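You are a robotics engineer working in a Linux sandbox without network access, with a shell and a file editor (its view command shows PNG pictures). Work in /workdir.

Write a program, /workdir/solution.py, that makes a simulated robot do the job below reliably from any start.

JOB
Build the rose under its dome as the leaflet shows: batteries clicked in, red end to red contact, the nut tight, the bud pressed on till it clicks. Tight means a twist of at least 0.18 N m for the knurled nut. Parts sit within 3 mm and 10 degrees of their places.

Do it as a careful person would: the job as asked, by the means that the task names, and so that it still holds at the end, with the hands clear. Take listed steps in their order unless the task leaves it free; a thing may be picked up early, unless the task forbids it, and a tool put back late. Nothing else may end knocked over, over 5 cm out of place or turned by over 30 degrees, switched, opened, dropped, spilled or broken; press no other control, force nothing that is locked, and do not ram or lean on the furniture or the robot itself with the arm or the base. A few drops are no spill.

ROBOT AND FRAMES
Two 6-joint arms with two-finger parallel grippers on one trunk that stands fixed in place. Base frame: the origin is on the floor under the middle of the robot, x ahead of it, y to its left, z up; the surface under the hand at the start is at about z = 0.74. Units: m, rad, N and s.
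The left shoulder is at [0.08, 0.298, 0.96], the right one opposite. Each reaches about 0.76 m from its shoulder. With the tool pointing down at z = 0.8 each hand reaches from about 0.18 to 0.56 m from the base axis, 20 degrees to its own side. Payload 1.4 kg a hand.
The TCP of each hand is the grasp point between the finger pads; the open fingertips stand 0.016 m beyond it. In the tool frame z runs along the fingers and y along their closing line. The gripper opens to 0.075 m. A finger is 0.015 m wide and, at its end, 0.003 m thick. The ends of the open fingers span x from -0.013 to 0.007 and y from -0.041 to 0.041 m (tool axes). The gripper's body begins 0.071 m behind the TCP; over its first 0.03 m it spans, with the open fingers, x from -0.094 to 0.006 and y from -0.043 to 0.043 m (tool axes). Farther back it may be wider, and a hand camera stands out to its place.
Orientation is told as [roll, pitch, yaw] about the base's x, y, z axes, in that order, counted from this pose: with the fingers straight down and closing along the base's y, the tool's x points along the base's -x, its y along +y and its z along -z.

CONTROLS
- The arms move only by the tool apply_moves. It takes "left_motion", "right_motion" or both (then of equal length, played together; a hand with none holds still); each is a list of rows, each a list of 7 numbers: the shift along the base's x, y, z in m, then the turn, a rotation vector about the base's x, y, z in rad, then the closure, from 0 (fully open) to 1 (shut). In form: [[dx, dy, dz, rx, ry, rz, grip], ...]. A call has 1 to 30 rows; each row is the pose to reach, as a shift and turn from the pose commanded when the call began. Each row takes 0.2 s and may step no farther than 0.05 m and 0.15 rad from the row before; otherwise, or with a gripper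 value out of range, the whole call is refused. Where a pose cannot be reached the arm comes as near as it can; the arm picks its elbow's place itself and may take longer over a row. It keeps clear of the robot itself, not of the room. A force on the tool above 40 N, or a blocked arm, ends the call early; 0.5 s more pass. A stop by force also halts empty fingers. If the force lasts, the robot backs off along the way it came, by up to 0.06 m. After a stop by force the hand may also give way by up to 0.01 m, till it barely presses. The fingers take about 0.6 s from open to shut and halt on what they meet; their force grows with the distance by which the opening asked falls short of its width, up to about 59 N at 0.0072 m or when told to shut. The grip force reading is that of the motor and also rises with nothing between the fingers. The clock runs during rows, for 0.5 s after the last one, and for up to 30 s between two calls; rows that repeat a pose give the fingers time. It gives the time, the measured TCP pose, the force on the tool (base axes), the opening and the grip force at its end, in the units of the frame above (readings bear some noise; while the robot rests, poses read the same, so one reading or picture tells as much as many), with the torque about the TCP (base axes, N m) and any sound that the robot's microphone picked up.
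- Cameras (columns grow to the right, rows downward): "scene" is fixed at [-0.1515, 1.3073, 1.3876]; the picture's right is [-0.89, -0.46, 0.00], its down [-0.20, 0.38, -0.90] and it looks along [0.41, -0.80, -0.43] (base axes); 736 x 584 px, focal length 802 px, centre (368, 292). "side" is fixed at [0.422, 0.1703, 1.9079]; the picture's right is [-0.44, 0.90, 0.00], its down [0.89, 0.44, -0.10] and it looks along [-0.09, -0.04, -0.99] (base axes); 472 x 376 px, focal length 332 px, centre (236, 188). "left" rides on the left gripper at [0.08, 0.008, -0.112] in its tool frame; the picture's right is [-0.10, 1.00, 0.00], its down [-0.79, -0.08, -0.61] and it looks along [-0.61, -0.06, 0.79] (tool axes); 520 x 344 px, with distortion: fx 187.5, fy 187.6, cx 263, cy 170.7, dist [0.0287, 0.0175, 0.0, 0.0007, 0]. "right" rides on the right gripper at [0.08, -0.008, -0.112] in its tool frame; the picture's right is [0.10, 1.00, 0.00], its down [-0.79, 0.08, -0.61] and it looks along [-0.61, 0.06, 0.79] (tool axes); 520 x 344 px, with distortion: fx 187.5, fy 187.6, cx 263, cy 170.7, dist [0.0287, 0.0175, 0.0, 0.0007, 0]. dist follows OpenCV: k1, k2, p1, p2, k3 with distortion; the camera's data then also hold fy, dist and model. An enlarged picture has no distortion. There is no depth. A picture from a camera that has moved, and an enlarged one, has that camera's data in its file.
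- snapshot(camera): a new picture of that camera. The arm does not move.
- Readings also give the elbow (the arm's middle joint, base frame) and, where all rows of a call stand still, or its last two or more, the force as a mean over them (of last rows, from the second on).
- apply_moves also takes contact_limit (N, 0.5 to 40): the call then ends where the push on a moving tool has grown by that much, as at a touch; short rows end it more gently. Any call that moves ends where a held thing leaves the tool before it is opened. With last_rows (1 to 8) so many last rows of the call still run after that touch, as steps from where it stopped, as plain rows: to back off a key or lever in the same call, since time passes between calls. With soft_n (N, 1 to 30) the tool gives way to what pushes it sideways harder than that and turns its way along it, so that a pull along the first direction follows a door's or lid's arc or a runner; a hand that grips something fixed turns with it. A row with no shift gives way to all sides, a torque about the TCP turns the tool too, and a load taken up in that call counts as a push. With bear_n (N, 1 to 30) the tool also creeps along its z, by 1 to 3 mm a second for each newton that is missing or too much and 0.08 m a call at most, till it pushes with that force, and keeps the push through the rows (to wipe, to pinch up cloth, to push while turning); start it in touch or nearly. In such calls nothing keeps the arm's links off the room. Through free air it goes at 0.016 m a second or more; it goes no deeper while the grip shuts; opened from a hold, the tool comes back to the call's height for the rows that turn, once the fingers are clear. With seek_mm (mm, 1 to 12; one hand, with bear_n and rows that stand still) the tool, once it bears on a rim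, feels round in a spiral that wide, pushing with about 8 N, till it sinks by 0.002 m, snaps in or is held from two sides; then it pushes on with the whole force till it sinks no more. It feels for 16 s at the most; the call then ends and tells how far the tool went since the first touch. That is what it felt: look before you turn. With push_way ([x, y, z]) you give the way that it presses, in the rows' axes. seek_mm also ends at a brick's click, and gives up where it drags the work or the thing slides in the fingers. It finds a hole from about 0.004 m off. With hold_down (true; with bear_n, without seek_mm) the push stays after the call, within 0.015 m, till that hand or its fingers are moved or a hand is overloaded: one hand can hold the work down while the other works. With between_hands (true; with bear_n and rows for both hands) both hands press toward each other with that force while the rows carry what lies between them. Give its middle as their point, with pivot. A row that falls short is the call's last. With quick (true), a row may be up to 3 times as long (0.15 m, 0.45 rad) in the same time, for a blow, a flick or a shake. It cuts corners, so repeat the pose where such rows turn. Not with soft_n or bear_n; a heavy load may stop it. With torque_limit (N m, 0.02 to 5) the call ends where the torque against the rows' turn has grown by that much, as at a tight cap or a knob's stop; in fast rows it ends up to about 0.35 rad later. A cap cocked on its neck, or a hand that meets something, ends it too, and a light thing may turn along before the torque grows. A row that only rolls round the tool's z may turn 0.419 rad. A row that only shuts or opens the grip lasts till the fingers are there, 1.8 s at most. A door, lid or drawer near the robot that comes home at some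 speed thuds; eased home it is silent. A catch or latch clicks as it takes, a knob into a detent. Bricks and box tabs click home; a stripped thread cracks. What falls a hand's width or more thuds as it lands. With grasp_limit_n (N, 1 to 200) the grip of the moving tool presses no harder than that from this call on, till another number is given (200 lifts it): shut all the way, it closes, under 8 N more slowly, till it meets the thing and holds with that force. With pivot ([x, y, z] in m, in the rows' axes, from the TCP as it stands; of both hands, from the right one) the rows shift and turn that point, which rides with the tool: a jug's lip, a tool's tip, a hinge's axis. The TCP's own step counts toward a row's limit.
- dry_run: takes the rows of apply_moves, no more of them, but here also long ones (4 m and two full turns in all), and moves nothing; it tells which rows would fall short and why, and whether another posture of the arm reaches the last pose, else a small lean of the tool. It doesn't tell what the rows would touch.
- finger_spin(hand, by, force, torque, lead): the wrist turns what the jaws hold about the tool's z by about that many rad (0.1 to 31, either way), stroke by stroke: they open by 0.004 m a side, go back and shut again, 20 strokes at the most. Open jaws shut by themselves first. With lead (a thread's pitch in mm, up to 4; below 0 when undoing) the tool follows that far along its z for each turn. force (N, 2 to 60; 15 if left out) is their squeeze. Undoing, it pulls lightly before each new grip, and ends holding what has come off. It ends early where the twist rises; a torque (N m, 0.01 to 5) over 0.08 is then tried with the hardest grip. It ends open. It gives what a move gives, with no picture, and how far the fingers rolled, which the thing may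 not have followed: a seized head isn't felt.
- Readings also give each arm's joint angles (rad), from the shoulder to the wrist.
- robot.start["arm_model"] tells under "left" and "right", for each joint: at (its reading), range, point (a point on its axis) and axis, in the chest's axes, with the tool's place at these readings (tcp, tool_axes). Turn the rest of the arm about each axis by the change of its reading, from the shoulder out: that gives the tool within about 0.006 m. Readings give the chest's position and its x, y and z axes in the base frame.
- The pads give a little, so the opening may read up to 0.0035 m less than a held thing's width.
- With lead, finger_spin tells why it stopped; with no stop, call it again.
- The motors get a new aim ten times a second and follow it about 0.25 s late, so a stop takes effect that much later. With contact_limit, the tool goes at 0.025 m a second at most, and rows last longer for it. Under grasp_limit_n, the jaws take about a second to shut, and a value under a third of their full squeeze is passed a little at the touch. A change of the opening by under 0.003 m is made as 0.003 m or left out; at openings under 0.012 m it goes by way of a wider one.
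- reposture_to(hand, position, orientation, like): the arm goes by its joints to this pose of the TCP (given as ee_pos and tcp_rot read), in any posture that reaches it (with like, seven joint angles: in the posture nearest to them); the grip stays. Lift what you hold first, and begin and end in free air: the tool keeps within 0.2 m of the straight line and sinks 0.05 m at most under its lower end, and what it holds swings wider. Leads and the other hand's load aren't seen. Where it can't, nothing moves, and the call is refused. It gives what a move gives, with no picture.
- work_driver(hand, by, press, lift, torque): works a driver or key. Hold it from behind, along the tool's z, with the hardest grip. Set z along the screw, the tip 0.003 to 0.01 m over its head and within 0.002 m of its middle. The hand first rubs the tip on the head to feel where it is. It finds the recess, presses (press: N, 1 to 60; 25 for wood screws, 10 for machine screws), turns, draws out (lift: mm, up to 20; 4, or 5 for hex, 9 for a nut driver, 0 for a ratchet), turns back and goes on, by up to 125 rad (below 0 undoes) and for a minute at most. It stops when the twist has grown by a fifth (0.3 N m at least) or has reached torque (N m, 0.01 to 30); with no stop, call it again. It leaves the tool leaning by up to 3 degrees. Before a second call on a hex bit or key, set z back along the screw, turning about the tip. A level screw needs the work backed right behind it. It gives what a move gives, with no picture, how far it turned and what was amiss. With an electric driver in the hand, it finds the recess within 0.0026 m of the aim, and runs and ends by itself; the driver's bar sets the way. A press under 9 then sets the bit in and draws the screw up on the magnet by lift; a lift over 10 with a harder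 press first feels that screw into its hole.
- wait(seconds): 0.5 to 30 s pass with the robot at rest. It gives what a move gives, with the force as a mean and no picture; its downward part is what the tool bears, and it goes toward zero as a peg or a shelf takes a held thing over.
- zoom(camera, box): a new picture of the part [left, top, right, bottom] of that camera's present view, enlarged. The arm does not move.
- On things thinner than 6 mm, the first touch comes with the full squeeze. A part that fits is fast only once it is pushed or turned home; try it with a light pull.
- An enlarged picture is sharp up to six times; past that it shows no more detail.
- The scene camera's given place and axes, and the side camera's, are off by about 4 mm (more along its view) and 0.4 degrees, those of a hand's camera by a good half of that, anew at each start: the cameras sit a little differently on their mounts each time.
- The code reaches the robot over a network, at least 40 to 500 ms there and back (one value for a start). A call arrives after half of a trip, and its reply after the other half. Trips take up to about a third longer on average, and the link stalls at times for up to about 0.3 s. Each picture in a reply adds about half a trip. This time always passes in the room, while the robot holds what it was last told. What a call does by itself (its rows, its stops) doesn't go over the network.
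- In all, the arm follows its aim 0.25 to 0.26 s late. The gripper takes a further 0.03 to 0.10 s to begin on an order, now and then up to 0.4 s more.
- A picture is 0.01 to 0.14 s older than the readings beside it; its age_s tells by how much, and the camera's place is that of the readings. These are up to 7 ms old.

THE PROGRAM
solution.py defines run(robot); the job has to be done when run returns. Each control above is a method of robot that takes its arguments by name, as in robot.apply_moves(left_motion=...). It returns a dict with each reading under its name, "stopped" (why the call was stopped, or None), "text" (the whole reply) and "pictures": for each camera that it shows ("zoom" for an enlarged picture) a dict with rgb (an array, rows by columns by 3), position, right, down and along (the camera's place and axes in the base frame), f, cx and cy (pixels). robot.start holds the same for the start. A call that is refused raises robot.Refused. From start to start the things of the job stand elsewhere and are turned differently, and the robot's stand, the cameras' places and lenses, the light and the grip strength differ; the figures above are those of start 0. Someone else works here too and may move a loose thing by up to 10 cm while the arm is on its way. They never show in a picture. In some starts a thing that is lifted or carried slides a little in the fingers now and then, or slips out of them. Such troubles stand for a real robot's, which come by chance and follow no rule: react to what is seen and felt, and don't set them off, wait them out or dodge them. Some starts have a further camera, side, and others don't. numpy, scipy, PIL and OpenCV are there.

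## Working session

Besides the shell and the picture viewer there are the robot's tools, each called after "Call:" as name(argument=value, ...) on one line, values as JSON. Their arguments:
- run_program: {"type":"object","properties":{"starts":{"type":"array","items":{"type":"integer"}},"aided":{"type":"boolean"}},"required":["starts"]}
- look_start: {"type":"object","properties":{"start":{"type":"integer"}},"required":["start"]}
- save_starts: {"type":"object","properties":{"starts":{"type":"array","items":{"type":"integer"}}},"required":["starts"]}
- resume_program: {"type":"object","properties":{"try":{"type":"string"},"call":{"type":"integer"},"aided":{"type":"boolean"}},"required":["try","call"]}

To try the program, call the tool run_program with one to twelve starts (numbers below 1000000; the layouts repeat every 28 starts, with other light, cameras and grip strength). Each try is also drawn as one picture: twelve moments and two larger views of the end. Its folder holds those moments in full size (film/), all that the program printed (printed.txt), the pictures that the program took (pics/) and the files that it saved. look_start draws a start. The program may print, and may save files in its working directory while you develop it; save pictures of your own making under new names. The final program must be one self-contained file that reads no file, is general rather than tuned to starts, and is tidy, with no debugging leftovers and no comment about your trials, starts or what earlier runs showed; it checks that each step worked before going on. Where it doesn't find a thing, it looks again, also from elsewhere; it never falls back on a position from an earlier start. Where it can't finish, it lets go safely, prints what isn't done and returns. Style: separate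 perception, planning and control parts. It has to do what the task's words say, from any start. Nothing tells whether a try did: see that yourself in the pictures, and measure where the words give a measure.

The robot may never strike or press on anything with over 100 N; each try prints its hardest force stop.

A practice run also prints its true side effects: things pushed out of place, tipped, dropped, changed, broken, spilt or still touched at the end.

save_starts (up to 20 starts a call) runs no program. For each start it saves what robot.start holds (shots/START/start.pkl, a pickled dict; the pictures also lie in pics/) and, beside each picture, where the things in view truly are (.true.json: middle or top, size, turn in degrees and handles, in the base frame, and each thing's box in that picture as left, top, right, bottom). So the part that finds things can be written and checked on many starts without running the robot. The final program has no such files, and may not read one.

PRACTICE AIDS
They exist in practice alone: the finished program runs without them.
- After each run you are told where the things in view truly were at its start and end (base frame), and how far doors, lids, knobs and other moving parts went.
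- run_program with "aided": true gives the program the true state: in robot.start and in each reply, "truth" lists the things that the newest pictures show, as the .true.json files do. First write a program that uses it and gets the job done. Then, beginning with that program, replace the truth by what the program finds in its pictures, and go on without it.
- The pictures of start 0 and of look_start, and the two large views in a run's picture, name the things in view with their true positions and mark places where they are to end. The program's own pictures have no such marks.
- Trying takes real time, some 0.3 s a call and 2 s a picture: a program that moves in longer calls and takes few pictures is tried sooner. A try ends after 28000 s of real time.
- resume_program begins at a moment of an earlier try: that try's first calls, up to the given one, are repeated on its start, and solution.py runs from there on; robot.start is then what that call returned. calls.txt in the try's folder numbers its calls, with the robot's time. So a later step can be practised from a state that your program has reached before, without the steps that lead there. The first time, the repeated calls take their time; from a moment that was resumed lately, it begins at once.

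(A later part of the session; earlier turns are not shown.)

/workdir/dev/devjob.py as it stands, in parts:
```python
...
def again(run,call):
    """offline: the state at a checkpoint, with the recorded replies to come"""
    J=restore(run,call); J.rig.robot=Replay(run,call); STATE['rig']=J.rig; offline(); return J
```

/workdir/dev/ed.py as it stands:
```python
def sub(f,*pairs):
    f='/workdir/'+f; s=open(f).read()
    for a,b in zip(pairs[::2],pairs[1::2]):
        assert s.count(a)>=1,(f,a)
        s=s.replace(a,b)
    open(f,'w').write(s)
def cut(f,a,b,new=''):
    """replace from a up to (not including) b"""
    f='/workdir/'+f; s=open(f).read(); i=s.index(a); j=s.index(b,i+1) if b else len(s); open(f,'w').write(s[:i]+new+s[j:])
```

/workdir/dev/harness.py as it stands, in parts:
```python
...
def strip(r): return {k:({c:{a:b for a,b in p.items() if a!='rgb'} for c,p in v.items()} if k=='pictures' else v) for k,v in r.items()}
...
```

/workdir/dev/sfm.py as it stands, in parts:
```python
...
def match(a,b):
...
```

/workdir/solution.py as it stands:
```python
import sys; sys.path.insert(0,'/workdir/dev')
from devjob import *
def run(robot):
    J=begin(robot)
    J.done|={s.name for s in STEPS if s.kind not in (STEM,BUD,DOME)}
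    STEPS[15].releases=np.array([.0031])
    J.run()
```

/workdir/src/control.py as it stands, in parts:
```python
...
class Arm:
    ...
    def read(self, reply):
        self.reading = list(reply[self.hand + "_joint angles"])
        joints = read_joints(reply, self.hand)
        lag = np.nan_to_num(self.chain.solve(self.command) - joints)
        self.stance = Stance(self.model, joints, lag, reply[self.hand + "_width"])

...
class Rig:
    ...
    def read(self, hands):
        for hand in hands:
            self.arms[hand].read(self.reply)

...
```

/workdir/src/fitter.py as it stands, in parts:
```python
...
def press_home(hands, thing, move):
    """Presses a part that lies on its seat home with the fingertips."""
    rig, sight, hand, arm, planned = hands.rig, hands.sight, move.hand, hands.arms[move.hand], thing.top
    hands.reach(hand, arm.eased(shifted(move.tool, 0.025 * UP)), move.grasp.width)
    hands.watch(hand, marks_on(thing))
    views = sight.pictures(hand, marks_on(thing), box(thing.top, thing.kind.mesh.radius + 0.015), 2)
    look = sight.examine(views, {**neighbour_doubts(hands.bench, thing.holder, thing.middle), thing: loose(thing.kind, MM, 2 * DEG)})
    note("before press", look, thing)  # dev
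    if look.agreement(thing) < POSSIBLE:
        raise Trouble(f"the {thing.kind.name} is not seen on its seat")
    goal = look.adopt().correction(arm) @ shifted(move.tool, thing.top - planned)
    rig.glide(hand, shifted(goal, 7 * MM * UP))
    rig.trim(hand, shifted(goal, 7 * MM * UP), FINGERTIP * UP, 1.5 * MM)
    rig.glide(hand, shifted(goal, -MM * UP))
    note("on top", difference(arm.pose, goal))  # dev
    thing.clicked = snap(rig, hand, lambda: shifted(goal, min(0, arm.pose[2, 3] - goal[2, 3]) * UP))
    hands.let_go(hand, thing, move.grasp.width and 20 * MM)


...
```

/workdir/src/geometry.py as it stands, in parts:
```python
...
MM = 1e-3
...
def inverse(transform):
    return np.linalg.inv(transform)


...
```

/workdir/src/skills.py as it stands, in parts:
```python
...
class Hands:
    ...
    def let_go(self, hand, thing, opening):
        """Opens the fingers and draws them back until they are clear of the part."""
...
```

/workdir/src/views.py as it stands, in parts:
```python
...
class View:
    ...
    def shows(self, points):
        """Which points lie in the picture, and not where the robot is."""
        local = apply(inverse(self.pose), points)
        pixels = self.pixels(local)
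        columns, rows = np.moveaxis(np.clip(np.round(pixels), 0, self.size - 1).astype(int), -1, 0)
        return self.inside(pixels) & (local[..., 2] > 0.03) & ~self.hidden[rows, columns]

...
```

```bash
cd /workdir; cat src/shapes.py src/bench.py
```

```text
import numpy as np
from geometry import *
from meshes import *

# ----------------------------------------------------------------------------
# The shapes of the kit's parts and of the things on the bench, in millimetres.
# Each stands on z = 0 with its axis along z, as it does in the finished rose.
# ----------------------------------------------------------------------------
TABLE_HEIGHT = 0.74
BATTERY_SIDE, BATTERY_HEIGHT = 29, 21
PETAL_CIRCLE = 13


def at(x=0, y=0, z=0, yaw=0, pitch=0, roll=0):
    """A pose from millimetres and degrees."""
    return pose(np.array([x, y, z]) * MM, rotation(UP * yaw * DEG) @ rotation(Y_AXIS * pitch * DEG)
                @ rotation(X_AXIS * roll * DEG))


def rod(radius, low, high, colour, square=False):
    return lathe([(0, low), (radius, low), (radius, high), (0, high)], colour, 8 if square else 12,
                 square=range(4) if square else ())


def base_shape():
    """The label faces -y and the red contacts stand on the +x side."""
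    label = [[(76 * np.sin(angle), -76 * np.cos(angle), z) for angle in np.linspace(-19.2, 19.2, 7) * DEG] for z in (8, 23.6)]
    solids = [lathe([(0, 0), (69, 0), (69, 3.3), (76, 3.3), (76, 28), (73, 36), (64.5, 36), (64.5, 30), (52, 30), (52, 10),
                     (0, 10)], BROWN, 48),
              sheet(np.array(label), 0.7, BRASS),
              lathe([(0, 10), (8, 10), (8, 53), (7, 54), (3.25, 54), (3.25, 27), (0, 27)], BRASS, 24, square=(4, 5))]
    for y in (-BATTERY_SIDE, BATTERY_SIDE):
        for x, colour in ((16, RED), (-16, WHITE)):
            solids.append(block((x - 2.9, y - 7.4, 10), (x + 2.9, y + 7.4, 14), DARK))
            solids += [block((x - 2.9, y + 7.4 * way, 10), (x + 2.9, y + 10.3 * way, 21.3), DARK) for way in (1, -1)]
            solids.append(block((26.3 * np.sign(x), y - 3.8, 10), (28.1 * np.sign(x), y + 3.8, 26), colour))
    return Mesh(*solids)


def battery_shape():
    """Centred on its middle, the red end up."""
    return Mesh(lathe([(0, -25), (7, -25), (7, 8.8), (7, 23.7), (2.6, 23.7), (2.6, 25.2), (0, 25.2)],
                      [DARK, DARK, RED, RED, WHITE, WHITE], 20))


def stem_shape():
    return Mesh(lathe([(0, 0), (2.4, 0), (3, 0.8), (3, 105), (2.44, 106), (0, 106)], GREEN, 8, square=range(6)),
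                lathe([(0, 105), (2.5, 105), (2.5, 110.4), (1.5, 112), (0, 112)], GREEN, 16))


def leaf_shape():
    """The blade points along +x."""
    x = np.array([8.6, 11.8, 14.9, 18.5, 21.5, 24.9, 27.8, 29.4, 31.2, 34.5, 37.6, 40.8, 44.1, 47.2, 50.1])
    half = np.array([0.5, 2.9, 6.5, 11.3, 12.1, 14.8, 13.6, 14, 14.6, 12, 11.5, 8.2, 6.4, 3.3, 0.9])
    u = (x - x[0]) / np.ptp(x)
    z = 8.63 + 8.58 * u + 4 * u * (1 - u) * (3.28 + 2.06 * u)
    blade = np.stack([np.stack([x, side * half, z + 0.28 * abs(side) * half], 1) for side in (-1, 0, 1)], 1)
    collar = lathe([(3.25, 0), (6.1, 0), (7, 0.9), (7, 13.1), (6.1, 14), (3.25, 14)], GREEN, 24, True, (0, 5))
    return Mesh(collar, sheet(blade, 1.16, GREEN), rod(1.3, 6, 9.6, GREEN).at(at(z=8.5, pitch=90)))


def calyx_shape():
    cup = lathe([(3.25, 0), (7.1, 0), (7, 2), (16.4, 6.6), (19.5, 11), (19.5, 19), (3.25, 19)], GREEN, 32, True, (0, 6))
    holes = [block((PETAL_CIRCLE - 2.25, -2.25, 18), (PETAL_CIRCLE + 2.25, 2.25, 19.02), DARK).at(at(yaw=90 * k))
             for k in range(4)]
    return Mesh(cup, *holes)


def petal_wall(up, across):
    """Points of a petal's wall for shares up (0 to 1) and across (-1 to 1); the tab's root is the origin."""
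    t = up * (1 - 0.23 * across ** 2 - 0.02 * across ** 4)
    radius = 14.86 + 13.59 * t ** 0.72 + 4 * t * (1 - t) * (11.64 - 3.86 * t) + 14.28 * t ** 6
    angle = np.interp(up, [0, 0.1, 0.2, 0.3, 0.4, 1], [10.3, 24, 32.3, 37.2, 39.5, 39.8]) * across * DEG
    return np.stack([radius * np.cos(angle) - PETAL_CIRCLE, radius * np.sin(angle), 0.68 + 39.56 * t], -1)


def petal_shape():
    """The flower's outside is +x."""
    wall = petal_wall(np.linspace(0, 1, 11)[:, None], np.linspace(-1, 1, 9))
    tab = lathe([(0, -12), (1.1, -12), (2, -11.1), (2, 1.5), (0, 1.5)], RED, 8, square=range(5))
    return Mesh(sheet(wall, 1.33, RED), tab)


def ring_shape(lobes, height, radius, half_angle, bulge, overlap):
    across = np.linspace(-1, 1, 7)
    t = np.linspace(0, 1, 7)[:, None] ** 1.3 * (1 - 0.2 * across ** 2)
    out = (7.5 + (radius - 7.5) * np.sin(t * np.pi / 2) + 4 * t * (1 - t) * bulge * (1.85 - 1.7 * t)
           + across * (overlap + (1 - overlap) * t))
    angle = half_angle * DEG * across
    wall = np.stack([out * np.cos(angle), out * np.sin(angle), 5.3 + (height - 5.3) * t], -1)
    hub = lathe([(4.47, 0), (7.5, 0), (7.5, 10), (4.47, 10)], RED, 16, True)
    return Mesh(hub, *[sheet(wall, 1, RED).at(at(yaw=360 * k / lobes)) for k in range(lobes)])


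def dome_shape():
    crown = [(61 * np.cos(t), 112 + 48 * np.sin(t)) for t in np.linspace(0, np.pi / 2, 8)]
    knob = [(0, 159.2), (10.8, 159.2), (6.8, 162.9), (6.8, 167), (11.8, 170), (11.8, 180), (9.3, 182), (0, 182)]
    return Mesh(lathe([(61, 0)] + crown, GLASS, 40), lathe(knob, BRASS, 24))


def far_board_shape():
    return Mesh(block((-55, -135, 0), (55, 135, 16), WOOD), *[rod(4, 15, 28, WOOD).at(at(-30, y)) for y in (-10, 90)])


def near_board_shape():
    pegs = [(-30, -47.5, 3, 26), (-30, 37.5, 3, 26), (-30, 122.5, 3, 26), (30, 57.5, 3, 21), (30, -52.5, 2.2, 18)]
    return Mesh(block((-55, -137.5, 0), (55, 137.5, 12), WOOD),
                *[rod(half, 11, top, WOOD, True).at(at(x, y)) for x, y, half, top in pegs])


def cradle_shape():
    return Mesh(block((-40, -35, 0), (40, 35, 8), WOOD),
                *[block((x - 1.5, y - 3, 7), (x + 1.5, y + 3, 15.5), WOOD) for x in (-31, -13, 13, 31) for y in (-16, 16)])


def tray_shape():
    corners = np.array([(-1, -1, 0), (1, -1, 0), (1, 1, 0), (-1, 1, 0)])
    return Mesh(capped([corners * (48 - inset, 58.5 - inset, 0) + (0, 0, z)
                        for inset, z in ((0, 0), (0, 23), (2.5, 23), (2.5, 3))], RED))


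def leaflet_shape():
    """The stand with a margin round it; the sheet's lower edge lies along y and leans back toward +x."""
    section = [(-6, 0), (-6, 4), (150, 275), (175, 275), (200, 0)]
    return Mesh(capped([[(x, y, z) for x, z in section] for y in (-235, 235)], WHITE))


class Kind:
    """A sort of thing: its shape, its main colour, its symmetry about z (0 for round) and how it tends to lie."""

    def __init__(self, name, mesh, colour, symmetry=1, rests=((0, 0),), count=1):
        self.name, self.mesh, self.colour, self.symmetry, self.count = name, mesh, colour, symmetry, count
        self.rests = [at(pitch=pitch) @ at(yaw=spin) for pitch, spin in rests]
        for rest in self.rests:
            rest[2, 3] = -apply(rest, mesh.points)[:, 2].min()
        self.footprint = max(np.linalg.norm(((mesh.points - mesh.middle) @ rest[:2, :3].T), axis=1).max() for rest in self.rests)
        count = symmetry if 0 < symmetry < 5 and symmetry != 3 else 24
        self.turns = np.array([at(yaw=360 * k / count) for k in range(count)])

    def unrest(self, transform):
        """The angle by which a pose leans from the nearest way in which this kind tends to lie."""
        if self.symmetry == 1:
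            return min(np.arccos(np.clip(rest[2, :3] @ transform[2, :3], -1, 1)) for rest in self.rests)
        return min(abs(np.arccos(rest[2, 2]) - np.arccos(np.clip(transform[2, 2], -1, 1))) for rest in self.rests)


BASE = Kind("base", base_shape(), BROWN)
BATTERY = Kind("battery", battery_shape(), RED, 0, [(90, 0)], 2)
COVER = Kind("cover", Mesh(lathe([(8.6, 0), (56, 0), (56, 4), (17, 4), (15, 14), (8.6, 14)], GREEN, 40, True)), GREEN, 0)
NUT = Kind("nut", Mesh(lathe([(8.4, 0), (15.5, 0), (15.5, 8.4), (14.5, 9.4), (8.4, 9.4)], BRASS, 32, True)), BRASS, 0)
STEM = Kind("stem", stem_shape(), GREEN, 4)
LEAF = Kind("leaf", leaf_shape(), GREEN, 1, [(21, 0), (23.5, 28), (23.5, -28)], 3)
CALYX = Kind("calyx", calyx_shape(), GREEN, 4)
PETAL = Kind("petal", petal_shape(), RED, 1, [(65.5, 9), (65.5, -9)], 4)
LARGE_RING = Kind("large ring", ring_shape(5, 41.6, 25.5, 46.1, 2.95, 0.26), RED, 5)
SMALL_RING = Kind("small ring", ring_shape(3, 36.6, 17.5, 76.8, 1.45, 0.09), RED, 3)
BUD = Kind("bud", Mesh(lathe([(0, 7), (2.6, 7), (2.6, 0.8), (3.4, 0), (6.2, 0), (6.9, 6), (8.5, 14), (8.5, 25.7),
                              (4, 34), (0, 34)], PINK, 20)), PINK, 0, [(90, 0), (0, 0)])
DOME = Kind("dome", dome_shape(), BRASS, 0)
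FAR_BOARD = Kind("far board", far_board_shape(), WOOD)
NEAR_BOARD = Kind("near board", near_board_shape(), WOOD)
CRADLE = Kind("cradle", cradle_shape(), WOOD, 2)
TRAY = Kind("tray", tray_shape(), RED, 2)
LEAFLET = Kind("leaflet", leaflet_shape(), WHITE)
import itertools
import cv2
import numpy as np
from geometry import *
from shapes import *
from fitting import *
from spotting import *

# ----------------------------------------------------------------------------
# What lies where on the bench.
# ----------------------------------------------------------------------------
BENCH_LOW, BENCH_HIGH = (0.14, -0.76), (0.88, 0.92)
ROUND, SLIGHT, ANY = [0], np.arange(-45, 46, 3) * DEG, np.arange(0, 180, 5) * DEG
# kind, its colours, the height at which they are looked for, the yaws to try
FLAT_THINGS = [(BASE, [BROWN, DARK, BRASS], 22, ROUND), (COVER, [GREEN], 4, ROUND), (TRAY, [RED], 12, ANY),
               (NEAR_BOARD, [WOOD], 12, SLIGHT), (FAR_BOARD, [WOOD], 12, SLIGHT), (CRADLE, [WOOD], 12, ANY)]
SMALL_PARTS = {RED: [BATTERY, PETAL, LARGE_RING, SMALL_RING], GREEN: [LEAF, CALYX], PINK: [BUD], BRASS: [NUT]}
PART_HEIGHTS = [4, 12, 22, 34]
UPRIGHT = [kind for kind, *_ in FLAT_THINGS] + [DOME]
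SURE = 0.66


class Thing:
    """Something on the bench, in a hand or on another thing; agreement is how well pictures bore its outline out.

    A part that is built in has a place: where it belongs in the base's frame, and may have been heard to click.
    """

    place, clicked = np.eye(4), False

    def __init__(self, kind, transform, agreement=1.0):
        self.kind, self.holder, self.local, self.agreement = kind, None, transform, agreement

    @property
    def pose(self):
        return self.local if self.holder is None else self.holder.pose @ self.local

    @pose.setter
    def pose(self, transform):
        self.local = transform if self.holder is None else inverse(self.holder.pose) @ transform

    def put_on(self, holder, transform):
        self.holder = holder
        self.pose = transform

    @property
    def shape(self):
        return self.kind.mesh, self.pose

    @property
    def points(self):
        return apply(self.pose, self.kind.mesh.points)

    @property
    def middle(self):
        return apply(self.pose, self.kind.mesh.middle)

    @property
    def top(self):
        points = self.points
        return points[points[:, 2] > points[:, 2].max() - 2 * MM].mean(0) * (1, 1, 0) + points[:, 2].max() * UP


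def upright_link(transform):
    return Link(transform, spread([10 * MM, 10 * MM, 0.2 * MM], [1e-3, 1e-3, 10 * DEG]))


class Bench:
    """The table top and the things found on it."""

    def __init__(self):
        self.things, self.corners = [], None

    def of(self, kind):
        return [thing for thing in self.things if thing.kind is kind]

    def lacks(self, kind):
        return len(self.of(kind)) < kind.count

    def scenery(self, spot, *without):
        """The shapes that may hide, or show behind, something at this spot."""
        return [thing.shape for thing in self.things if thing not in without
                and np.linalg.norm(thing.middle - spot) < thing.kind.mesh.radius + 0.15]

    def free_cells(self, chart, kinds):
        """The cells over the table that nothing of these kinds covers."""
        free = chart.under(self.corners)
        for thing in self.things:
            if thing.kind in kinds:
                free &= ~chart.under(thing.points, 16 * MM if thing.kind is TRAY else 4 * MM)
        return free

    def find_table(self, chart):
        bare = cv2.morphologyEx(np.uint8(chart.shares([TABLE], [0]) > 0.5), cv2.MORPH_OPEN, np.ones((3, 3), np.uint8))
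        _, labels, sizes, _ = cv2.connectedComponentsWithStats(bare)
        cells = chart.grid[labels == 1 + sizes[1:, cv2.CC_STAT_AREA].argmax()]
        self.corners = cv2.convexHull(np.float32(cells[:, :2]))[:, 0]

    def find_leaflet(self, features, views):
        """The leaning plane that holds most of the picture features, and the white stretch of it."""
        features = features[(features[:, 2] > TABLE_HEIGHT + 0.03) & (abs(features[:, 1]) < 0.65)]
        planes = np.array([at(yaw=yaw, pitch=30) for yaw in range(-60, 61)])
        depths = planes[:, :3, 0] @ (features - TABLE_HEIGHT * UP).T
        counts = (abs(depths[:, :, None] - depths[:, None]) < 4 * MM).sum(2)
        if counts.max(initial=0) >= 10:
            index, point = np.unravel_index(counts.argmax(), counts.shape)
            heading = at(yaw=index - 60)
            edge = pose(TABLE_HEIGHT * UP) @ heading @ pose([depths[index, point] / np.cos(30 * DEG), 0, 0])
            along = np.arange(-1, 1, 5 * MM)
            sheet_points = np.stack(np.meshgrid([0], along, np.arange(0.01, 0.29, 0.01)), -1)[:, 0]
            white = votes(views, apply(edge @ at(pitch=30), sheet_points))[..., WHITE].mean(1)
            middle = along[np.convolve(white, np.ones(86), "same").argmax()]
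            self.things.append(Thing(LEAFLET, edge @ pose([0, middle, 0])))

    def find_flat_things(self, chart):
        """Gives the pose of the table that these things stand on, against where it should be."""
        found = []
        for kind, colours, height, yaws in FLAT_THINGS:
            if self.lacks(kind):
                shares = chart.shares(colours, [height]) * self.free_cells(chart, [thing.kind for thing in self.things])
                transform, score = chart.footprint(kind, shares, yaws)
                if score > 0.3:
                    found.append(Thing(kind, transform))
                    self.things.append(found[-1])
        if not found:
            return np.eye(4)
        boards = self.of(NEAR_BOARD) + self.of(FAR_BOARD)
        for board, transform in zip(boards, sorted((board.pose for board in boards), key=lambda pose: pose[0, 3])):
            board.pose = transform
        centre = pose([0.45, 0, TABLE_HEIGHT])
        table = Link(centre, spread([1e-5, 1e-5, 5 * MM], [0.01, 0.01, 1e-5]))
        chains = {thing: [table, upright_link(inverse(centre) @ thing.pose)] for thing in found}
        Fit([(view, thing.kind.mesh, links) for thing, links in chains.items()
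             for view in best_views(chart.views, thing.middle, thing.kind.mesh.radius / 2, 7)],
            lambda view: view.robot).solve([9 * MM, 5 * MM, 2.5 * MM, 1.5 * MM])
        for thing, links in chains.items():
            thing.pose = centre @ links[1].pose
        return table.pose @ inverse(centre)

    def find_tall_things(self, chart):
        """The dome is told by its knob, and the stem by its top."""
        for kind, heights, foot in ((DOME, [174], 0), (STEM, [60, 90], 3)):
            if self.lacks(kind):
                shares = np.mean([chart.shares([kind.colour], [height]) for height in heights], 0)
                spot, share = chart.peak(cv2.GaussianBlur(shares, (0, 0), 0.7) * self.free_cells(chart, [LEAFLET, BASE, COVER]))
                top = spot + heights[-1] * MM * UP
                views = best_views(chart.views, top, 0.03, 7)
                links = [upright_link(pose(spot + foot * MM * UP))]
                fit = Fit([(view, kind.mesh, links) for view in views], lambda view: self.scenery(spot) + view.robot)
                if share > 0.2 and fit.solve([5 * MM, 2.5 * MM, 1.5 * MM]).agreement(links[0])[0] > 0.2:
                    self.things.append(Thing(kind, links[0].pose))

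    def identify(self, spot, kinds, views):
        """The thing of one of these kinds that suits this spot best, or None."""
        scenery = self.scenery(spot)
        views = best_views(views, spot + 15 * MM * UP, 0.04, 6, scenery)
        guesses = {kind: likely_poses(kind, spot, views, scenery) for kind in kinds if len(views) >= 2}
        tried = []
        for count in (3, 10):
            for kind, poses in guesses.items():
                for guess in itertools.islice(poses, count):
                    transform, agreement = fit_part(kind, guess, views, scenery)
                    agreement -= 40 * max(0, hovering(kind, transform, scenery) - 2.5 * MM)
                    agreement -= 0.04 * min(kind.unrest(transform), 2.5)
                    tried.append(Thing(kind, grounded(kind, transform), agreement))
            tried.sort(key=lambda thing: -thing.agreement)
            if not tried or tried[0].agreement > SURE:
                break
            guesses = {thing.kind: guesses[thing.kind] for thing in tried[:5]}
        tried and print(spot[:2], [(t.kind.name, round(float(t.agreement), 2)) for t in tried[:5]])  # dev
        return tried[0] if tried and tried[0].agreement > 0.42 else None

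    def drop_unseen(self, views, low, high):
        """Fits the loose things on a stretch of the bench again, and strikes off those that the views do not bear out."""
        for thing in [thing for thing in self.things if thing.holder is None and thing.kind is not LEAFLET
                      and ((thing.middle[:2] > low) & (thing.middle[:2] < high)).all()]:
            scenery = self.scenery(thing.middle, thing)
            shown = best_views(views, thing.middle, min(thing.kind.mesh.radius, 0.04), 6, scenery)
            if len(shown) >= 2:
                links = [upright_link(thing.pose) if thing.kind in UPRIGHT else free_link(thing.kind, thing.pose, 3 * MM, 8 * DEG)]
                fit = Fit([(view, thing.kind.mesh, links) for view in shown], lambda view: scenery + view.robot)
                agreement = fit.solve([4 * MM, 2.5 * MM, 1.5 * MM]).agreement(links[0])[0]
                print("refit", thing.kind.name, round(agreement, 2))  # dev
                if agreement > (0.25 if thing.kind is DOME else 0.42):
                    thing.pose = links[0].pose
                else:
                    self.things.remove(thing)

    def find_small_parts(self, chart):
        for colour, kinds in SMALL_PARTS.items():
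            shares = cv2.GaussianBlur(chart.shares([colour], PART_HEIGHTS), (0, 0), 1)
            untried = np.ones(shares.shape, bool)
            while any(map(self.lacks, kinds)):
                rest = shares * self.free_cells(chart, [LEAFLET, BASE, COVER, TRAY, STEM, *kinds])
                spot, share = chart.peak(rest * untried * (cv2.blur(rest, (3, 3)) > 0.75 * rest))
                if share < 0.3:
                    break
                untried &= ~chart.under(spot[None], 16 * MM)
                thing = self.identify(spot, list(filter(self.lacks, kinds)), chart.views)
                self.things += [thing] if thing else []
            for doubtful in [thing for thing in self.things if thing.kind in kinds and thing.agreement < SURE]:
                self.things.remove(doubtful)
                spot = np.r_[doubtful.middle[:2], TABLE_HEIGHT]
                self.things.append(self.identify(spot, list(filter(self.lacks, kinds)), chart.views) or doubtful)
```

```bash
sleep 420; cd /workdir; cat tmp/sweep.txt; ls tmp/fake/*.out | wc -l
```

```text
18
```

```bash
cd /workdir; for f in src/*.py; do echo "$f: $(grep -A1 '^# ---' $f | sed -n 2p | cut -c1-130)"; done; grep -h '^import\|^from' src/*.py | sort | uniq -c | sort -rn | grep -v '\*'; cat src/collision.py | sed -n 1,160p
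```

```text
src/armmodel.py: # Where an arm truly is, given what its motors read.
src/bench.py: # What lies where on the bench.
src/calibration.py: # Calibration: the arms' errors and the fixed cameras' places, from pictures of the bench.
src/cameras.py: # Taking pictures.
src/collision.py: # PLANNING: clearances and paths. Moving bodies are points with a pad round each.
src/colours.py: # Colours, told by log(R/G) and log(B/G) against the table's, and by brightness.
src/control.py: # CONTROL: rows for the arms, with their errors and their friction made up for.
src/fitter.py: # Putting a held part in its seat.
src/fitting.py: # Fitting the poses of meshes to the edges in pictures.
src/geometry.py: # Geometry: poses are 4x4 matrices, lengths are metres, angles radians.
src/grasps.py: # Ways to hold each kind of part.
src/job.py: # THE JOB: the leaflet's steps in turn, each checked and tried again if need be.
src/kinematics.py: # Kinematics of the two arms.
src/leaflet.py: # The steps of the leaflet.
src/meshes.py: # Triangle meshes. The builders take millimetres.
src/planner.py: # Choosing hands and grasps: straight to the seat, by way of the other hand, or by way of the table.
src/robotshape.py: # The robot's own shape.
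src/scout.py: # Noticing that things have moved, and finding them again.
src/screwing.py: # Turning the nut down its post.
src/shapes.py: # The shapes of the kit's parts and of the things on the bench, in millimetres.
src/sight.py: # Close looks: parts, what they go into and the hands, all fitted to the same pictures.
src/skills.py: # Picking up, handing over and setting down.
src/spotting.py: # Finding a part without knowing its pose: colour votes, then silhouettes, then edges.
src/survey.py: # The first round of pictures, from high above the bench.
src/views.py: # Pictures, and the uncertain poses that their cameras hang on.
     25 import numpy as np
      6 import cv2
      6 from functools import lru_cache
      5 import itertools
      4 from scipy.spatial.transform import Rotation
      1 import re
      1 import copy
      1 import collections
      1 from scipy.special import expit
      1 from scipy.spatial import cKDTree
      1 from scipy.linalg import block_diag
      1 from functools import cached_property
      1 from contextlib import suppress
from functools import lru_cache
import numpy as np
from scipy.spatial import cKDTree
from geometry import *
from kinematics import *
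from shapes import *
from robotshape import *

# ----------------------------------------------------------------------------
# PLANNING: clearances and paths. Moving bodies are points with a pad round each.
# ----------------------------------------------------------------------------
FAR = 0.04
OTHER_BENCH = Mesh(block((150, 790, 740), (900, 1100, 830), UNKNOWN))


def padded(mesh, gap, pad):
    points = mesh.scatter(gap)[0]
    return np.column_stack([points, np.full(len(points), pad)])


def moved(transform, balls):
    points = apply(transform, balls[:, :3])
    return np.concatenate([points, np.broadcast_to(balls[:, 3:], (*points.shape[:-1], 1))], -1)


@lru_cache(256)
def hand_balls(width, fine=True):
    """The gripper at this opening; fine shows the fingertips closely."""
    fingers = padded(fingers_shape(0.004), 7 * MM, 3.5 * MM)
    if fine:
        tips = padded(fingers_shape(0.004), 1.8 * MM, 0.3 * MM)
        fingers = np.vstack([fingers[fingers[:, 2] < -12 * MM], tips[tips[:, 2] > -12 * MM]])
    fingers[:, 1] += np.sign(fingers[:, 1]) * (width - 0.004) / 2
    return np.vstack([fingers, padded(PALM, 14 * MM, 8 * MM)])


LINK_BALLS = [padded(link, 30 * MM, 18 * MM) for link in ARM_LINKS]


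def arm_balls(model, joints, width, load=None, fine=True, first=1):
    """The links from the first one on, the gripper and its load, for one posture or a stack of them."""
    poses = link_poses(model, joints)
    hand = hand_balls(round(width, 3), fine)
    groups = [*LINK_BALLS, hand if load is None else np.vstack([hand, load])]
    return np.concatenate([moved(poses[..., index, :, :], groups[index]) for index in range(first, 5)], -2)


def load_balls(kind, in_hand):
    gap = max(5 * MM, kind.mesh.radius / 8)
    return moved(in_hand, padded(kind.mesh, gap, gap / 2))


def surface(mesh, transform):
    return apply(transform, mesh.scatter(np.clip(np.sqrt(mesh.areas.sum()) / 100, 1.6 * MM, 12 * MM))[0])


class Obstacles:
    """Points to keep clear of, over the table."""

    def __init__(self, clouds):
        self.tree = cKDTree(np.vstack(clouds), balanced_tree=False, compact_nodes=False)

    @classmethod
    def of(cls, shapes, *clouds):
        return cls([surface(*shape) for shape in [*shapes, (STAND, np.eye(4)), (OTHER_BENCH, np.eye(4))]] + list(clouds))

    def room(self, balls, within=FAR):
        """The least clearance of each set of balls, if it is less than within."""
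        distances = self.tree.query(balls[..., :3], distance_upper_bound=within + balls[..., 3].max())[0]
        return np.minimum((distances - balls[..., 3]).min(-1), within)


def table_room(balls):
    return (balls[..., 2] - balls[..., 3] * 0.6).min(-1) - TABLE_HEIGHT


def own_room(model, joints, balls):
    """Clearance between these balls of the hand and its own upper arm and shoulder."""
    poses = link_poses(model, joints)
    local = apply(inverse(poses[..., 1, :, :]), balls[..., :3])
    local[..., 2] -= np.clip(local[..., 2], -0.05, UPPER_ARM)
    return (np.linalg.norm(local, axis=-1) - balls[..., 3]).min(-1) - 0.06


class Router:
    """Finds ways for one arm between postures, in true joint angles."""

    MARGIN = 0.018
    WEIGHTS = np.array([0.6, 0.6, 0.5, 0.25, 0.2, 0.12])

    def __init__(self, model, obstacles, width, load=None):
        self.model, self.obstacles, self.width, self.load = model, obstacles, width, load
        self.random = np.random.default_rng(0)
        self.ends, self.wanted = [], self.MARGIN

    def room(self, joints):
        balls = arm_balls(self.model, joints, self.width, self.load, fine=False)
        hand = balls[..., sum(map(len, LINK_BALLS[1:])):, :]
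        return np.min([self.obstacles.room(balls, self.MARGIN), table_room(balls), own_room(self.model, joints, hand)], 0)

    def clear(self, start, goal):
        """Whether the straight way keeps the margin; near the route's ends, as much of it as they have."""
        postures = np.linspace(start, goal, int(abs(goal - start) @ self.WEIGHTS / 0.025) + 2)
        gains = [room - 2 * MM + 0.2 * np.maximum(abs(postures - end) @ self.WEIGHTS - 0.05, 0) for end, room in self.ends]
        needed = np.minimum(np.min(gains, 0), self.wanted - MM)
        order = np.argsort(np.arange(len(postures)) % 4, kind="stable")
        return all((self.room(postures[part]) >= needed[part]).all()
                   for part in np.array_split(order, 1 + len(order) // 12))

    def raised(self, joints, height):
        """A posture with the tool about so much higher, drawn in if it has to be."""
        tool = self.model.forward(joints)
        inward = unit((self.model.chain.foot - tool[:3, 3]) * (1, 1, 0))
        postures = self.model.solve(np.array([shifted(tool, height * (UP + inward * share)) for share in (0, 0.3, 0.7, 1.2)]))
        return list(postures[self.model.slack(postures) > 0.02][:1])

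    def shortened(self, path):
        short = [0]
        while short[-1] < len(path) - 1:
            short.append(next(index for index in range(len(path) - 1, short[-1], -1)
                              if index == short[-1] + 1 or self.clear(path[short[-1]], path[index])))
        return [path[index] for index in short]

    def explore(self, start, goal):
        """Two random trees grown toward each other."""
        trees = [[[start]], [[goal]]]
        for attempt in range(500):
            aim = self.random.uniform(np.minimum(start, goal) - 0.7, np.maximum(start, goal) + 0.7)
            if self.model.slack(aim) < 0.05:
                continue
            near, far = (min(tree, key=lambda way: abs(way[-1] - aim) @ self.WEIGHTS)
                         for tree in (trees[attempt % 2], trees[1 - attempt % 2]))
            step = near[-1] + (aim - near[-1]) * min(1, self.random.uniform(0.05, 0.4) / (abs(aim - near[-1]) @ self.WEIGHTS))
            if self.clear(near[-1], step):
                trees[attempt % 2].append(near + [step])
                if self.clear(step, far[-1]):
                    path = near + [step] + far[::-1]
                    return path[::-1] if attempt % 2 else path
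        return None

    def route(self, start, goal):
        """The postures to pass after the start, or None."""
        self.ends = [(end, self.room(end)) for end in (start, goal)]
        for self.wanted in (self.MARGIN, self.MARGIN / 2):
            for height in (0, 0.04, 0.09, 0.16, 0.24):
                path = [start, *(self.raised(start, height) + self.raised(goal, height) if height else []), goal]
                if all(self.clear(a, b) for a, b in zip(path, path[1:])):
                    return self.shortened(path)[1:]
            path = self.explore(start, goal)
            if path:
                return self.shortened(path)[1:]
        return None
```

```bash
cd /workdir; cat > dev/build.py <<'E'
"""concatenates src into the final solution (argument: output path)"""
import re,ast,sys,collections
PARTS=[("MODELS: geometry, the robot, the kit and the leaflet","geometry kinematics armmodel meshes shapes robotshape leaflet"),
       ("PERCEPTION","colours views fitting calibration spotting bench cameras sight"),
       ("PLANNING","collision grasps planner"),
       ("CONTROL","control survey skills fitter screwing scout"),
       ("THE JOB","job")]
HEAD='''"""Builds the rose under its dome as the leaflet shows.

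The hand cameras first survey the bench, which calibrates the arms and finds every part. Each part is then picked up,
looked at in the fingers and over its seat, put in, and checked in new pictures; a step that fails is tried again.
"""
import collections
import copy
import itertools
import re
from contextlib import suppress
from functools import cached_property, lru_cache

import cv2
import numpy as np
from scipy.linalg import block_diag
from scipy.spatial import cKDTree
from scipy.spatial.transform import Rotation
from scipy.special import expit
'''
out=HEAD; seen=collections.defaultdict(list)
for title,mods in PARTS:
    out+='\n\n# '+'='*76+f'\n# {title}\n# '+'='*76+'\n'
    for k,m in enumerate(mods.split()):
        L=[l for l in open(f'/workdir/src/{m}.py').read().split('\n') if not re.match(r'(from \S+ )?import ',l) and not l.rstrip().endswith('# dev')]
        s=re.sub(r'\n{4,}','\n\n\n','\n'.join(L)).strip('\n')
        for n in ast.parse(s).body:
            for name in [n.name] if isinstance(n,(ast.FunctionDef,ast.ClassDef)) else [x.id for t in getattr(n,'targets',[]) for x in ast.walk(t) if isinstance(x,ast.Name) and isinstance(x.ctx,ast.Store)]: seen[name].append(m)
        out+=('\n\n' if k else '\n')+s+'\n'
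print('twice:',{k:v for k,v in seen.items() if len(v)>1})
tree=ast.parse(out); used=collections.Counter([n.id for n in ast.walk(tree) if isinstance(n,ast.Name) and isinstance(n.ctx,ast.Load)]+[n.attr for n in ast.walk(tree) if isinstance(n,ast.Attribute) and isinstance(n.ctx,ast.Load)])
defs=[n.name for n in ast.walk(tree) if isinstance(n,(ast.FunctionDef,ast.ClassDef))]+list(seen)+[a.name for n in tree.body if isinstance(n,(ast.Import,ast.ImportFrom)) for a in n.names if not a.asname]
print('unused:',sorted({d for d in defs if not used[d] and not d.startswith('__') and d!='run'}))
ns={}; exec(compile(out,'solution','exec'),ns); import builtins
stored={n.id for n in ast.walk(tree) if isinstance(n,ast.Name) and isinstance(n.ctx,ast.Store)}|{a.arg for a in ast.walk(tree) if isinstance(a,ast.arg)}|set(defs)|{h.name for h in ast.walk(tree) if isinstance(h,ast.ExceptHandler)}
print('undefined:',{n.id for n in ast.walk(tree) if isinstance(n,ast.Name) and n.id not in ns and n.id not in stored and not hasattr(builtins,n.id)})
print('lines',out.count('\n'),'longest',max(map(len,out.split('\n'))))
open(sys.argv[1] if len(sys.argv)>1 else '/workdir/solution.py','w').write(out)
E
python3 - <<'E'
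import sys; sys.path.insert(0,'/workdir/dev')
from ed import *
sub('src/collision.py','# PLANNING: clearances','# Clearances')
sub('src/control.py','# CONTROL: rows for','# Rows for')
sub('src/job.py',"# THE JOB: the leaflet's","# The leaflet's")
E
python3 dev/build.py tmp/built.py; sleep 120; cat tmp/sweep.txt
```

```text
twice: {}
unused: ['NARROW']
undefined: set()
lines 3586 longest 137
```

```bash
cd /workdir; grep -n NARROW src/*.py; sleep 100; for r in $(cat dev/runs.txt); do grep -v "stands under" tmp/fake/$r.out | tail -4 | cut -c1-150; done
```

```text
src/sight.py:18:NARROW = (2 * MM, 1.2 * MM, 0.8 * MM)
front petal: no hand can pick up the petal
front petal: no hand can pick up the petal
Not done: front petal, large ring, small ring, bud, dome
011_start0 55s robot 419s
front battery: it is not in its seat
front battery: no hand can pick up the battery
Not done: front battery, back battery, cover, nut, stem, front leaf, left leaf, right leaf, calyx, right petal, back petal, left petal, front petal, l
011_start1 40s robot 74s
back battery: it is not in its seat
back battery: it is not in its seat
Not done: front battery, back battery, cover, nut, stem, front leaf, left leaf, right leaf, calyx, right petal, back petal, left petal, front petal, l
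024_start2 39s robot 118s
front battery: it is not in its seat
front battery: it is not in its seat
Not done: front battery, back battery, cover, nut, stem, front leaf, left leaf, right leaf, calyx, right petal, back petal, left petal, front petal, l
012_start3 34s robot 128s
left petal: no hand can pick up the petal
left petal: no hand can pick up the petal
Not done: left petal, large ring, small ring, bud, dome
024_start4 51s robot 385s
left petal: no hand can seat the left petal
left petal: no hand can seat the left petal
Not done: right petal, left petal, front petal, large ring, small ring, bud, dome
025_start5 143s robot 496s
back battery: it is not in its seat
back battery: it is not in its seat
Not done: front battery, back battery, cover, nut, stem, front leaf, left leaf, right leaf, calyx, right petal, back petal, left petal, front petal, l
025_start6 38s robot 116s
front battery: it is not in its seat
front battery: it is not in its seat
Not done: front battery, back battery, cover, nut, stem, front leaf, left leaf, right leaf, calyx, right petal, back petal, left petal, front petal, l
012_start7 39s robot 125s
back battery: it is not in its seat
back battery: it is not in its seat
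Not done: front battery, back battery, cover, nut, stem, front leaf, left leaf, right leaf, calyx, right petal, back petal, left petal, front petal, l
012_start8 39s robot 125s
front petal: no hand can pick up the petal
front petal: no hand can pick up the petal
Not done: right petal, back petal, front petal, large ring, small ring, bud, dome
026_start9 53s robot 359s
right leaf: no hand can pick up the leaf
right leaf: no hand can pick up the leaf
Not done: right leaf, calyx, right petal, back petal, left petal, front petal, large ring, small ring, bud, dome
026_start10 45s robot 199s
front petal: no hand can pick up the petal
front petal: no hand can pick up the petal
Not done: left petal, front petal, large ring, small ring, bud, dome
012_start11 47s robot 336s
  File "/workdir/dev/harness.py", line 50, in call
    if rec[1]!=name or rec[2].get('camera')!=kw.get('camera'): raise End(f'call {rec[0]}: recorded {rec[1]} {rec[2].get("camera")}, asked {name} {kw.g
                                                               ^^^^^^^^^^^^^^^^^^^^^^^^^^^^^^^^^^^^^^^^^^^^^^^^^^^^^^^^^^^^^^^^^^^^^^^^^^^^^^^^^^^^^^^
harness.End: call 3: recorded reposture_to None, asked snapshot left
back battery: the battery is not to be found
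back battery: the battery is not to be found
Not done: front battery, back battery, cover, nut, stem, front leaf, left leaf, right leaf, calyx, right petal, back petal, left petal, front petal, l
027_start13 58s robot 393s
back battery: it is not in its seat
back battery: it is not in its seat
Not done: front battery, back battery, cover, nut, stem, front leaf, left leaf, right leaf, calyx, right petal, back petal, left petal, front petal, l
012_start14 40s robot 129s
back battery: it is not in its seat
back battery: it is not in its seat
Not done: front battery, back battery, cover, nut, stem, front leaf, left leaf, right leaf, calyx, right petal, back petal, left petal, front petal, l
012_start15 44s robot 128s
back battery: the battery is not to be found
back battery: the battery is not to be found
Not done: front battery, back battery, cover, nut, stem, front leaf, left leaf, right leaf, calyx, right petal, back petal, left petal, front petal, l
027_start16 61s robot 392s
back battery: it is not in its seat
back battery: it is not in its seat
Not done: front battery, back battery, cover, nut, stem, front leaf, left leaf, right leaf, calyx, right petal, back petal, left petal, front petal, l
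027_start17 39s robot 142s
front petal: no hand can pick up the petal
front petal: no hand can pick up the petal
Not done: right petal, back petal, front petal, large ring, small ring, bud, dome
027_start18 56s robot 325s
left leaf: no hand can seat the left leaf
left leaf: no hand can seat the left leaf
Not done: left leaf, right leaf, calyx, right petal, back petal, left petal, front petal, large ring, small ring, bud, dome
028_start19 98s robot 377s
back battery: it is not in its seat
back battery: it is not in its seat
Not done: front battery, back battery, cover, nut, stem, front leaf, left leaf, right leaf, calyx, right petal, back petal, left petal, front petal, l
028_start20 40s robot 116s
left petal: no hand can pick up the petal
left petal: no hand can pick up the petal
Not done: left petal, large ring, small ring, bud, dome
028_start21 59s robot 369s
right leaf: no hand can pick up the leaf
right leaf: no hand can pick up the leaf
Not done: right leaf, calyx, right petal, back petal, left petal, front petal, large ring, small ring, bud, dome
028_start22 45s robot 174s
back battery: it is not in its seat
back battery: it is not in its seat
Not done: front battery, back battery, cover, nut, stem, front leaf, left leaf, right leaf, calyx, right petal, back petal, left petal, front petal, l
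029_start23 34s robot 129s
back battery: it is not in its seat
back battery: it is not in its seat
Not done: front battery, back battery, cover, nut, stem, front leaf, left leaf, right leaf, calyx, right petal, back petal, left petal, front petal, l
029_start24 43s robot 124s
back battery: it is not in its seat
back battery: it is not in its seat
Not done: front battery, back battery, cover, nut, stem, front leaf, left leaf, right leaf, calyx, right petal, back petal, left petal, front petal, l
029_start25 41s robot 132s
front battery: it is not in its seat
back battery: it is not in its seat
029_start26 73s robot 668s
```

```bash
cd /workdir; export OMP_NUM_THREADS=1; python3 - <<'E'
import sys; sys.path.insert(0,'/workdir/dev')
from ed import *
sub('src/sight.py','NARROW = (2 * MM, 1.2 * MM, 0.8 * MM)\n','')
sub('src/fitter.py',"""    hands.let_go(hand, thing, move.grasp.width and 20 * MM)""","""    if thing.clicked:
        thing.local = inverse(thing.holder.place) @ thing.place
    hands.let_go(hand, thing, move.grasp.width and 20 * MM)""")
sub('dev/runs.txt','015_start12 ','')
E
grep -h "PLAN\|seat" tmp/fake/024_start2/notes.txt | head; grep -h "PLAN\|seat\|stage" tmp/fake/024_start4/notes.txt | tr '\n' ';'; cat dev/t_plan.py; cat dev/draw.py; cat dev/layouts.py
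```

```text
[0] PLAN back battery right 1.1 1.1
[4] seat 0.8 1.1 6.0
[30] TROUBLE it is not in its seat
[30] PLAN back battery right 1.5 13.0
[34] seat 0.4 13.0 6.0
[59] TROUBLE it is not in its seat
[0] PLAN back battery right 1.3 20.1;[5] seat 0.1 20.1 0.0;[11] PLAN front battery right 2.0 19.5;[17] seat 0.4 13.0 6.0;[44] TROUBLE it is not in its seat;[44] PLAN front battery right 0.8 20.1;[48] seat 0.2 20.1 0.0;[53] PLAN cover right 0.2 1.0;[58] seat 0.0 1.0 0.0;[65] PLAN nut right 0.2 1.7;[69] seat 0.0 1.0 0.0;[75] PLAN stem right 0.2 13.0;[79] seat 0.0 13.0 0.0;[86] PLAN front leaf right 0.7 12.3;[90] seat 0.7 1.0 22.7;[97] PLAN left leaf right 0.8 37.2;[101] seat 0.4 16.0 0.0;[108] PLAN right leaf right 0.5 8.8;[112] seat 0.5 31.0 0.0;[119] PLAN calyx right 0.1 1.4;[123] seat 0.1 1.0 0.0;[130] PLAN right petal left 3.7 25.4;[140] seat 0.5 23.5 0.0;[148] PLAN back petal left 3.7 25.3;[158] seat 0.4 61.5 0.0;[166] PLAN front petal left 4.1 11.3;[176] seat 0.3 11.5 0.0;from harness import *
from planner import *
from leaflet import *
def tl(m): return '%s t%.0f c%.1f'%(m.hand[0].upper(),np.arccos(-m.tool[2,2])/DEG,m.cost)
def plan_layout(n,verbose=True):
    b,models,_=pickle.load(open(f'/workdir/tmp/lay/{n}.pkl','rb')); done=[]; out=[]; T=time.time()
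    for step in STEPS:
        t0=time.time(); best=None
        for th in b.of(step.kind):
            if th in done: continue
            pl=Planner(models,b,th,step); m=pl.pick(th.pose)
            if m and (best is None or m.cost<best[2].cost): best=(th,pl,m)
            if m and m.cost<1.5: break
        s=''
        if best is None: th=[t for t in b.of(step.kind) if t not in done][0]; pl=Planner(models,b,th,step); s='NOPICK r=%.2f unrest %.0f'%(min(np.linalg.norm(th.middle[:2]-(.06,y)) for y in(.3,-.3)),th.kind.unrest(th.pose)/DEG)
        else:
            th,pl,m=best
            for hop in range(3):
                s+=tl(m); held=Grasp(th.kind,m.grasp.settled,m.grasp.width,places=m.grasp.places,passes=m.grasp.passes)
                p=pl.seat(m.hand,held)
                if p: s+=' >'+tl(p)+' rel%.0f'%(p.release*1e3); break
                h=pl.handover(m.hand,held)
                if h:
                    p=pl.seat(h.hand,h.grasp); s+=' H '+tl(h)+' >'+tl(p); break
                g=pl.stage(m.hand,held)
                if not g: s+=' NOSTAGE'; break
                s+=' S '; m=pl.pick(g.part,False)
        if 'NO' in s: s+=' placeable:'+''.join(h[0] for h in HANDS if lowest(pl.places[h].least,pl.places[h].best,200))
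        th.pose=b.of(BASE)[0].pose@step.seat; done.append(th)
        if verbose or 'NO' in s: print(f'  {n} {step.name:11s}{s}  ({time.time()-t0:.1f}s)',flush=True)
        out.append('?' if 'NO' in s else 'B' if ' S ' in s and ' H ' in s else 'S' if ' S ' in s else 'H' if ' H ' in s else '.')
    print(n,''.join(out),'%.0fs'%(time.time()-T),flush=True)
if __name__=='__main__':
    for n in sys.argv[1:]: plan_layout(int(n),len(sys.argv)==2)
from harness import *
sys.path.insert(0,'/workdir')
from mont import montage
from fitting import *
def overlay(v,items,size=400,pad=0.15,focus=None,others=(),text='',draw=True):
    """items: (mesh,pose)"""
    P=v.project(np.vstack([apply(T,m.points) for m,T in items]) if focus is None else focus); lo,hi=np.maximum(P.min(0),0),np.minimum(P.max(0),v.size); c=(lo+hi)/2; h=max((hi-lo).max(),10)*(0.5+pad); k=size/2/h
    A=np.array([[k,0,size/2-k*c[0]],[0,k,size/2-k*c[1]]])
    if v.camera in HANDS: A=-A; A[:,2]+=size
    im=cv2.warpAffine(v.rgb[:,:,::-1].copy(),A,(size,size),flags=cv2.INTER_CUBIC); im=(255*(im/255.)**0.75).astype(np.uint8)
    for i,(m,T) in enumerate(items if draw else []):
        o=Outline(v,m,[Link(T)],[x for j,x in enumerate(items) if j!=i]+list(others),most=300)
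        for p,sil in zip(o.pixels@A[:,:2].T+A[:,2],o.silhouette): cv2.circle(im,tuple(np.round(p*8).astype(int)),5,(255,255,0) if sil else (0,255,255),-1,cv2.LINE_AA,3)
    cv2.putText(im,text,(3,14),0,.45,(0,0,0),3); cv2.putText(im,text,(3,14),0,.45,(255,255,255),1)
    return im
def sheet_out(ims,cols,name='a'): cv2.imwrite(f'/workdir/tmp/{name}.jpg',montage(ims,cols,None),[1,88])
"""cache survey results: tmp/lay/N.pkl = (bench, calibration arms, fixed)"""
from t_det import *
os.makedirs('/workdir/tmp/lay',exist_ok=True)
import bench as B
if __name__=='__main__':
  B.print=lambda *a:None
  for run in sys.argv[1:]:
    n=int(run.split('start')[1]); robot=Replay(run); cal=Calibration(); rig=Rig(robot,cal.arms); cams=Cameras(rig,cal); t=time.time(); b=first_look(rig,cams)
    pickle.dump((b,cal.arms,cal.fixed),open(f'/workdir/tmp/lay/{n%28}.pkl','wb'))
    tr=truth(n); off=b.of(BASE)[0].middle-[x for x in tr if x['name']=='dome base'][0]['centre']; off[2]=0
    print(run,'%.0fs'%(time.time()-t),'lacks',[k.name for k in (BASE,BATTERY,COVER,NUT,STEM,LEAF,CALYX,PETAL,LARGE_RING,SMALL_RING,BUD,DOME,FAR_BOARD,NEAR_BOARD,CRADLE,TRAY,LEAFLET) if b.lacks(k)])
    for t in b.things:
        c=[x for x in tr if NAMES[x['name']] is t.kind]; tilt=np.arccos(min(1,t.pose[2,2]))/DEG; yaw=np.arctan2(t.pose[1,0],t.pose[0,0])/DEG
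        if c: x=min(c,key=lambda x:np.linalg.norm(x['centre']-t.middle))
        if t.agreement<.55 or (c and (np.linalg.norm(t.middle-x['centre']-off)>.0055 or (t.kind is not BATTERY and abs(tilt-x['tilt'])>8) or (t.kind in(LEAF,PETAL,BASE) and abs(wrap(yaw-x['yaw'],360))>8))):
            print(f"   {t.kind.name} {t.agreement:.2f}",t.middle.round(3),'yaw %.0f tilt %.0f'%(yaw,tilt),(((t.middle-x['centre']-off)*1e3).round(),x['yaw'],x['tilt']) if c else '')
```

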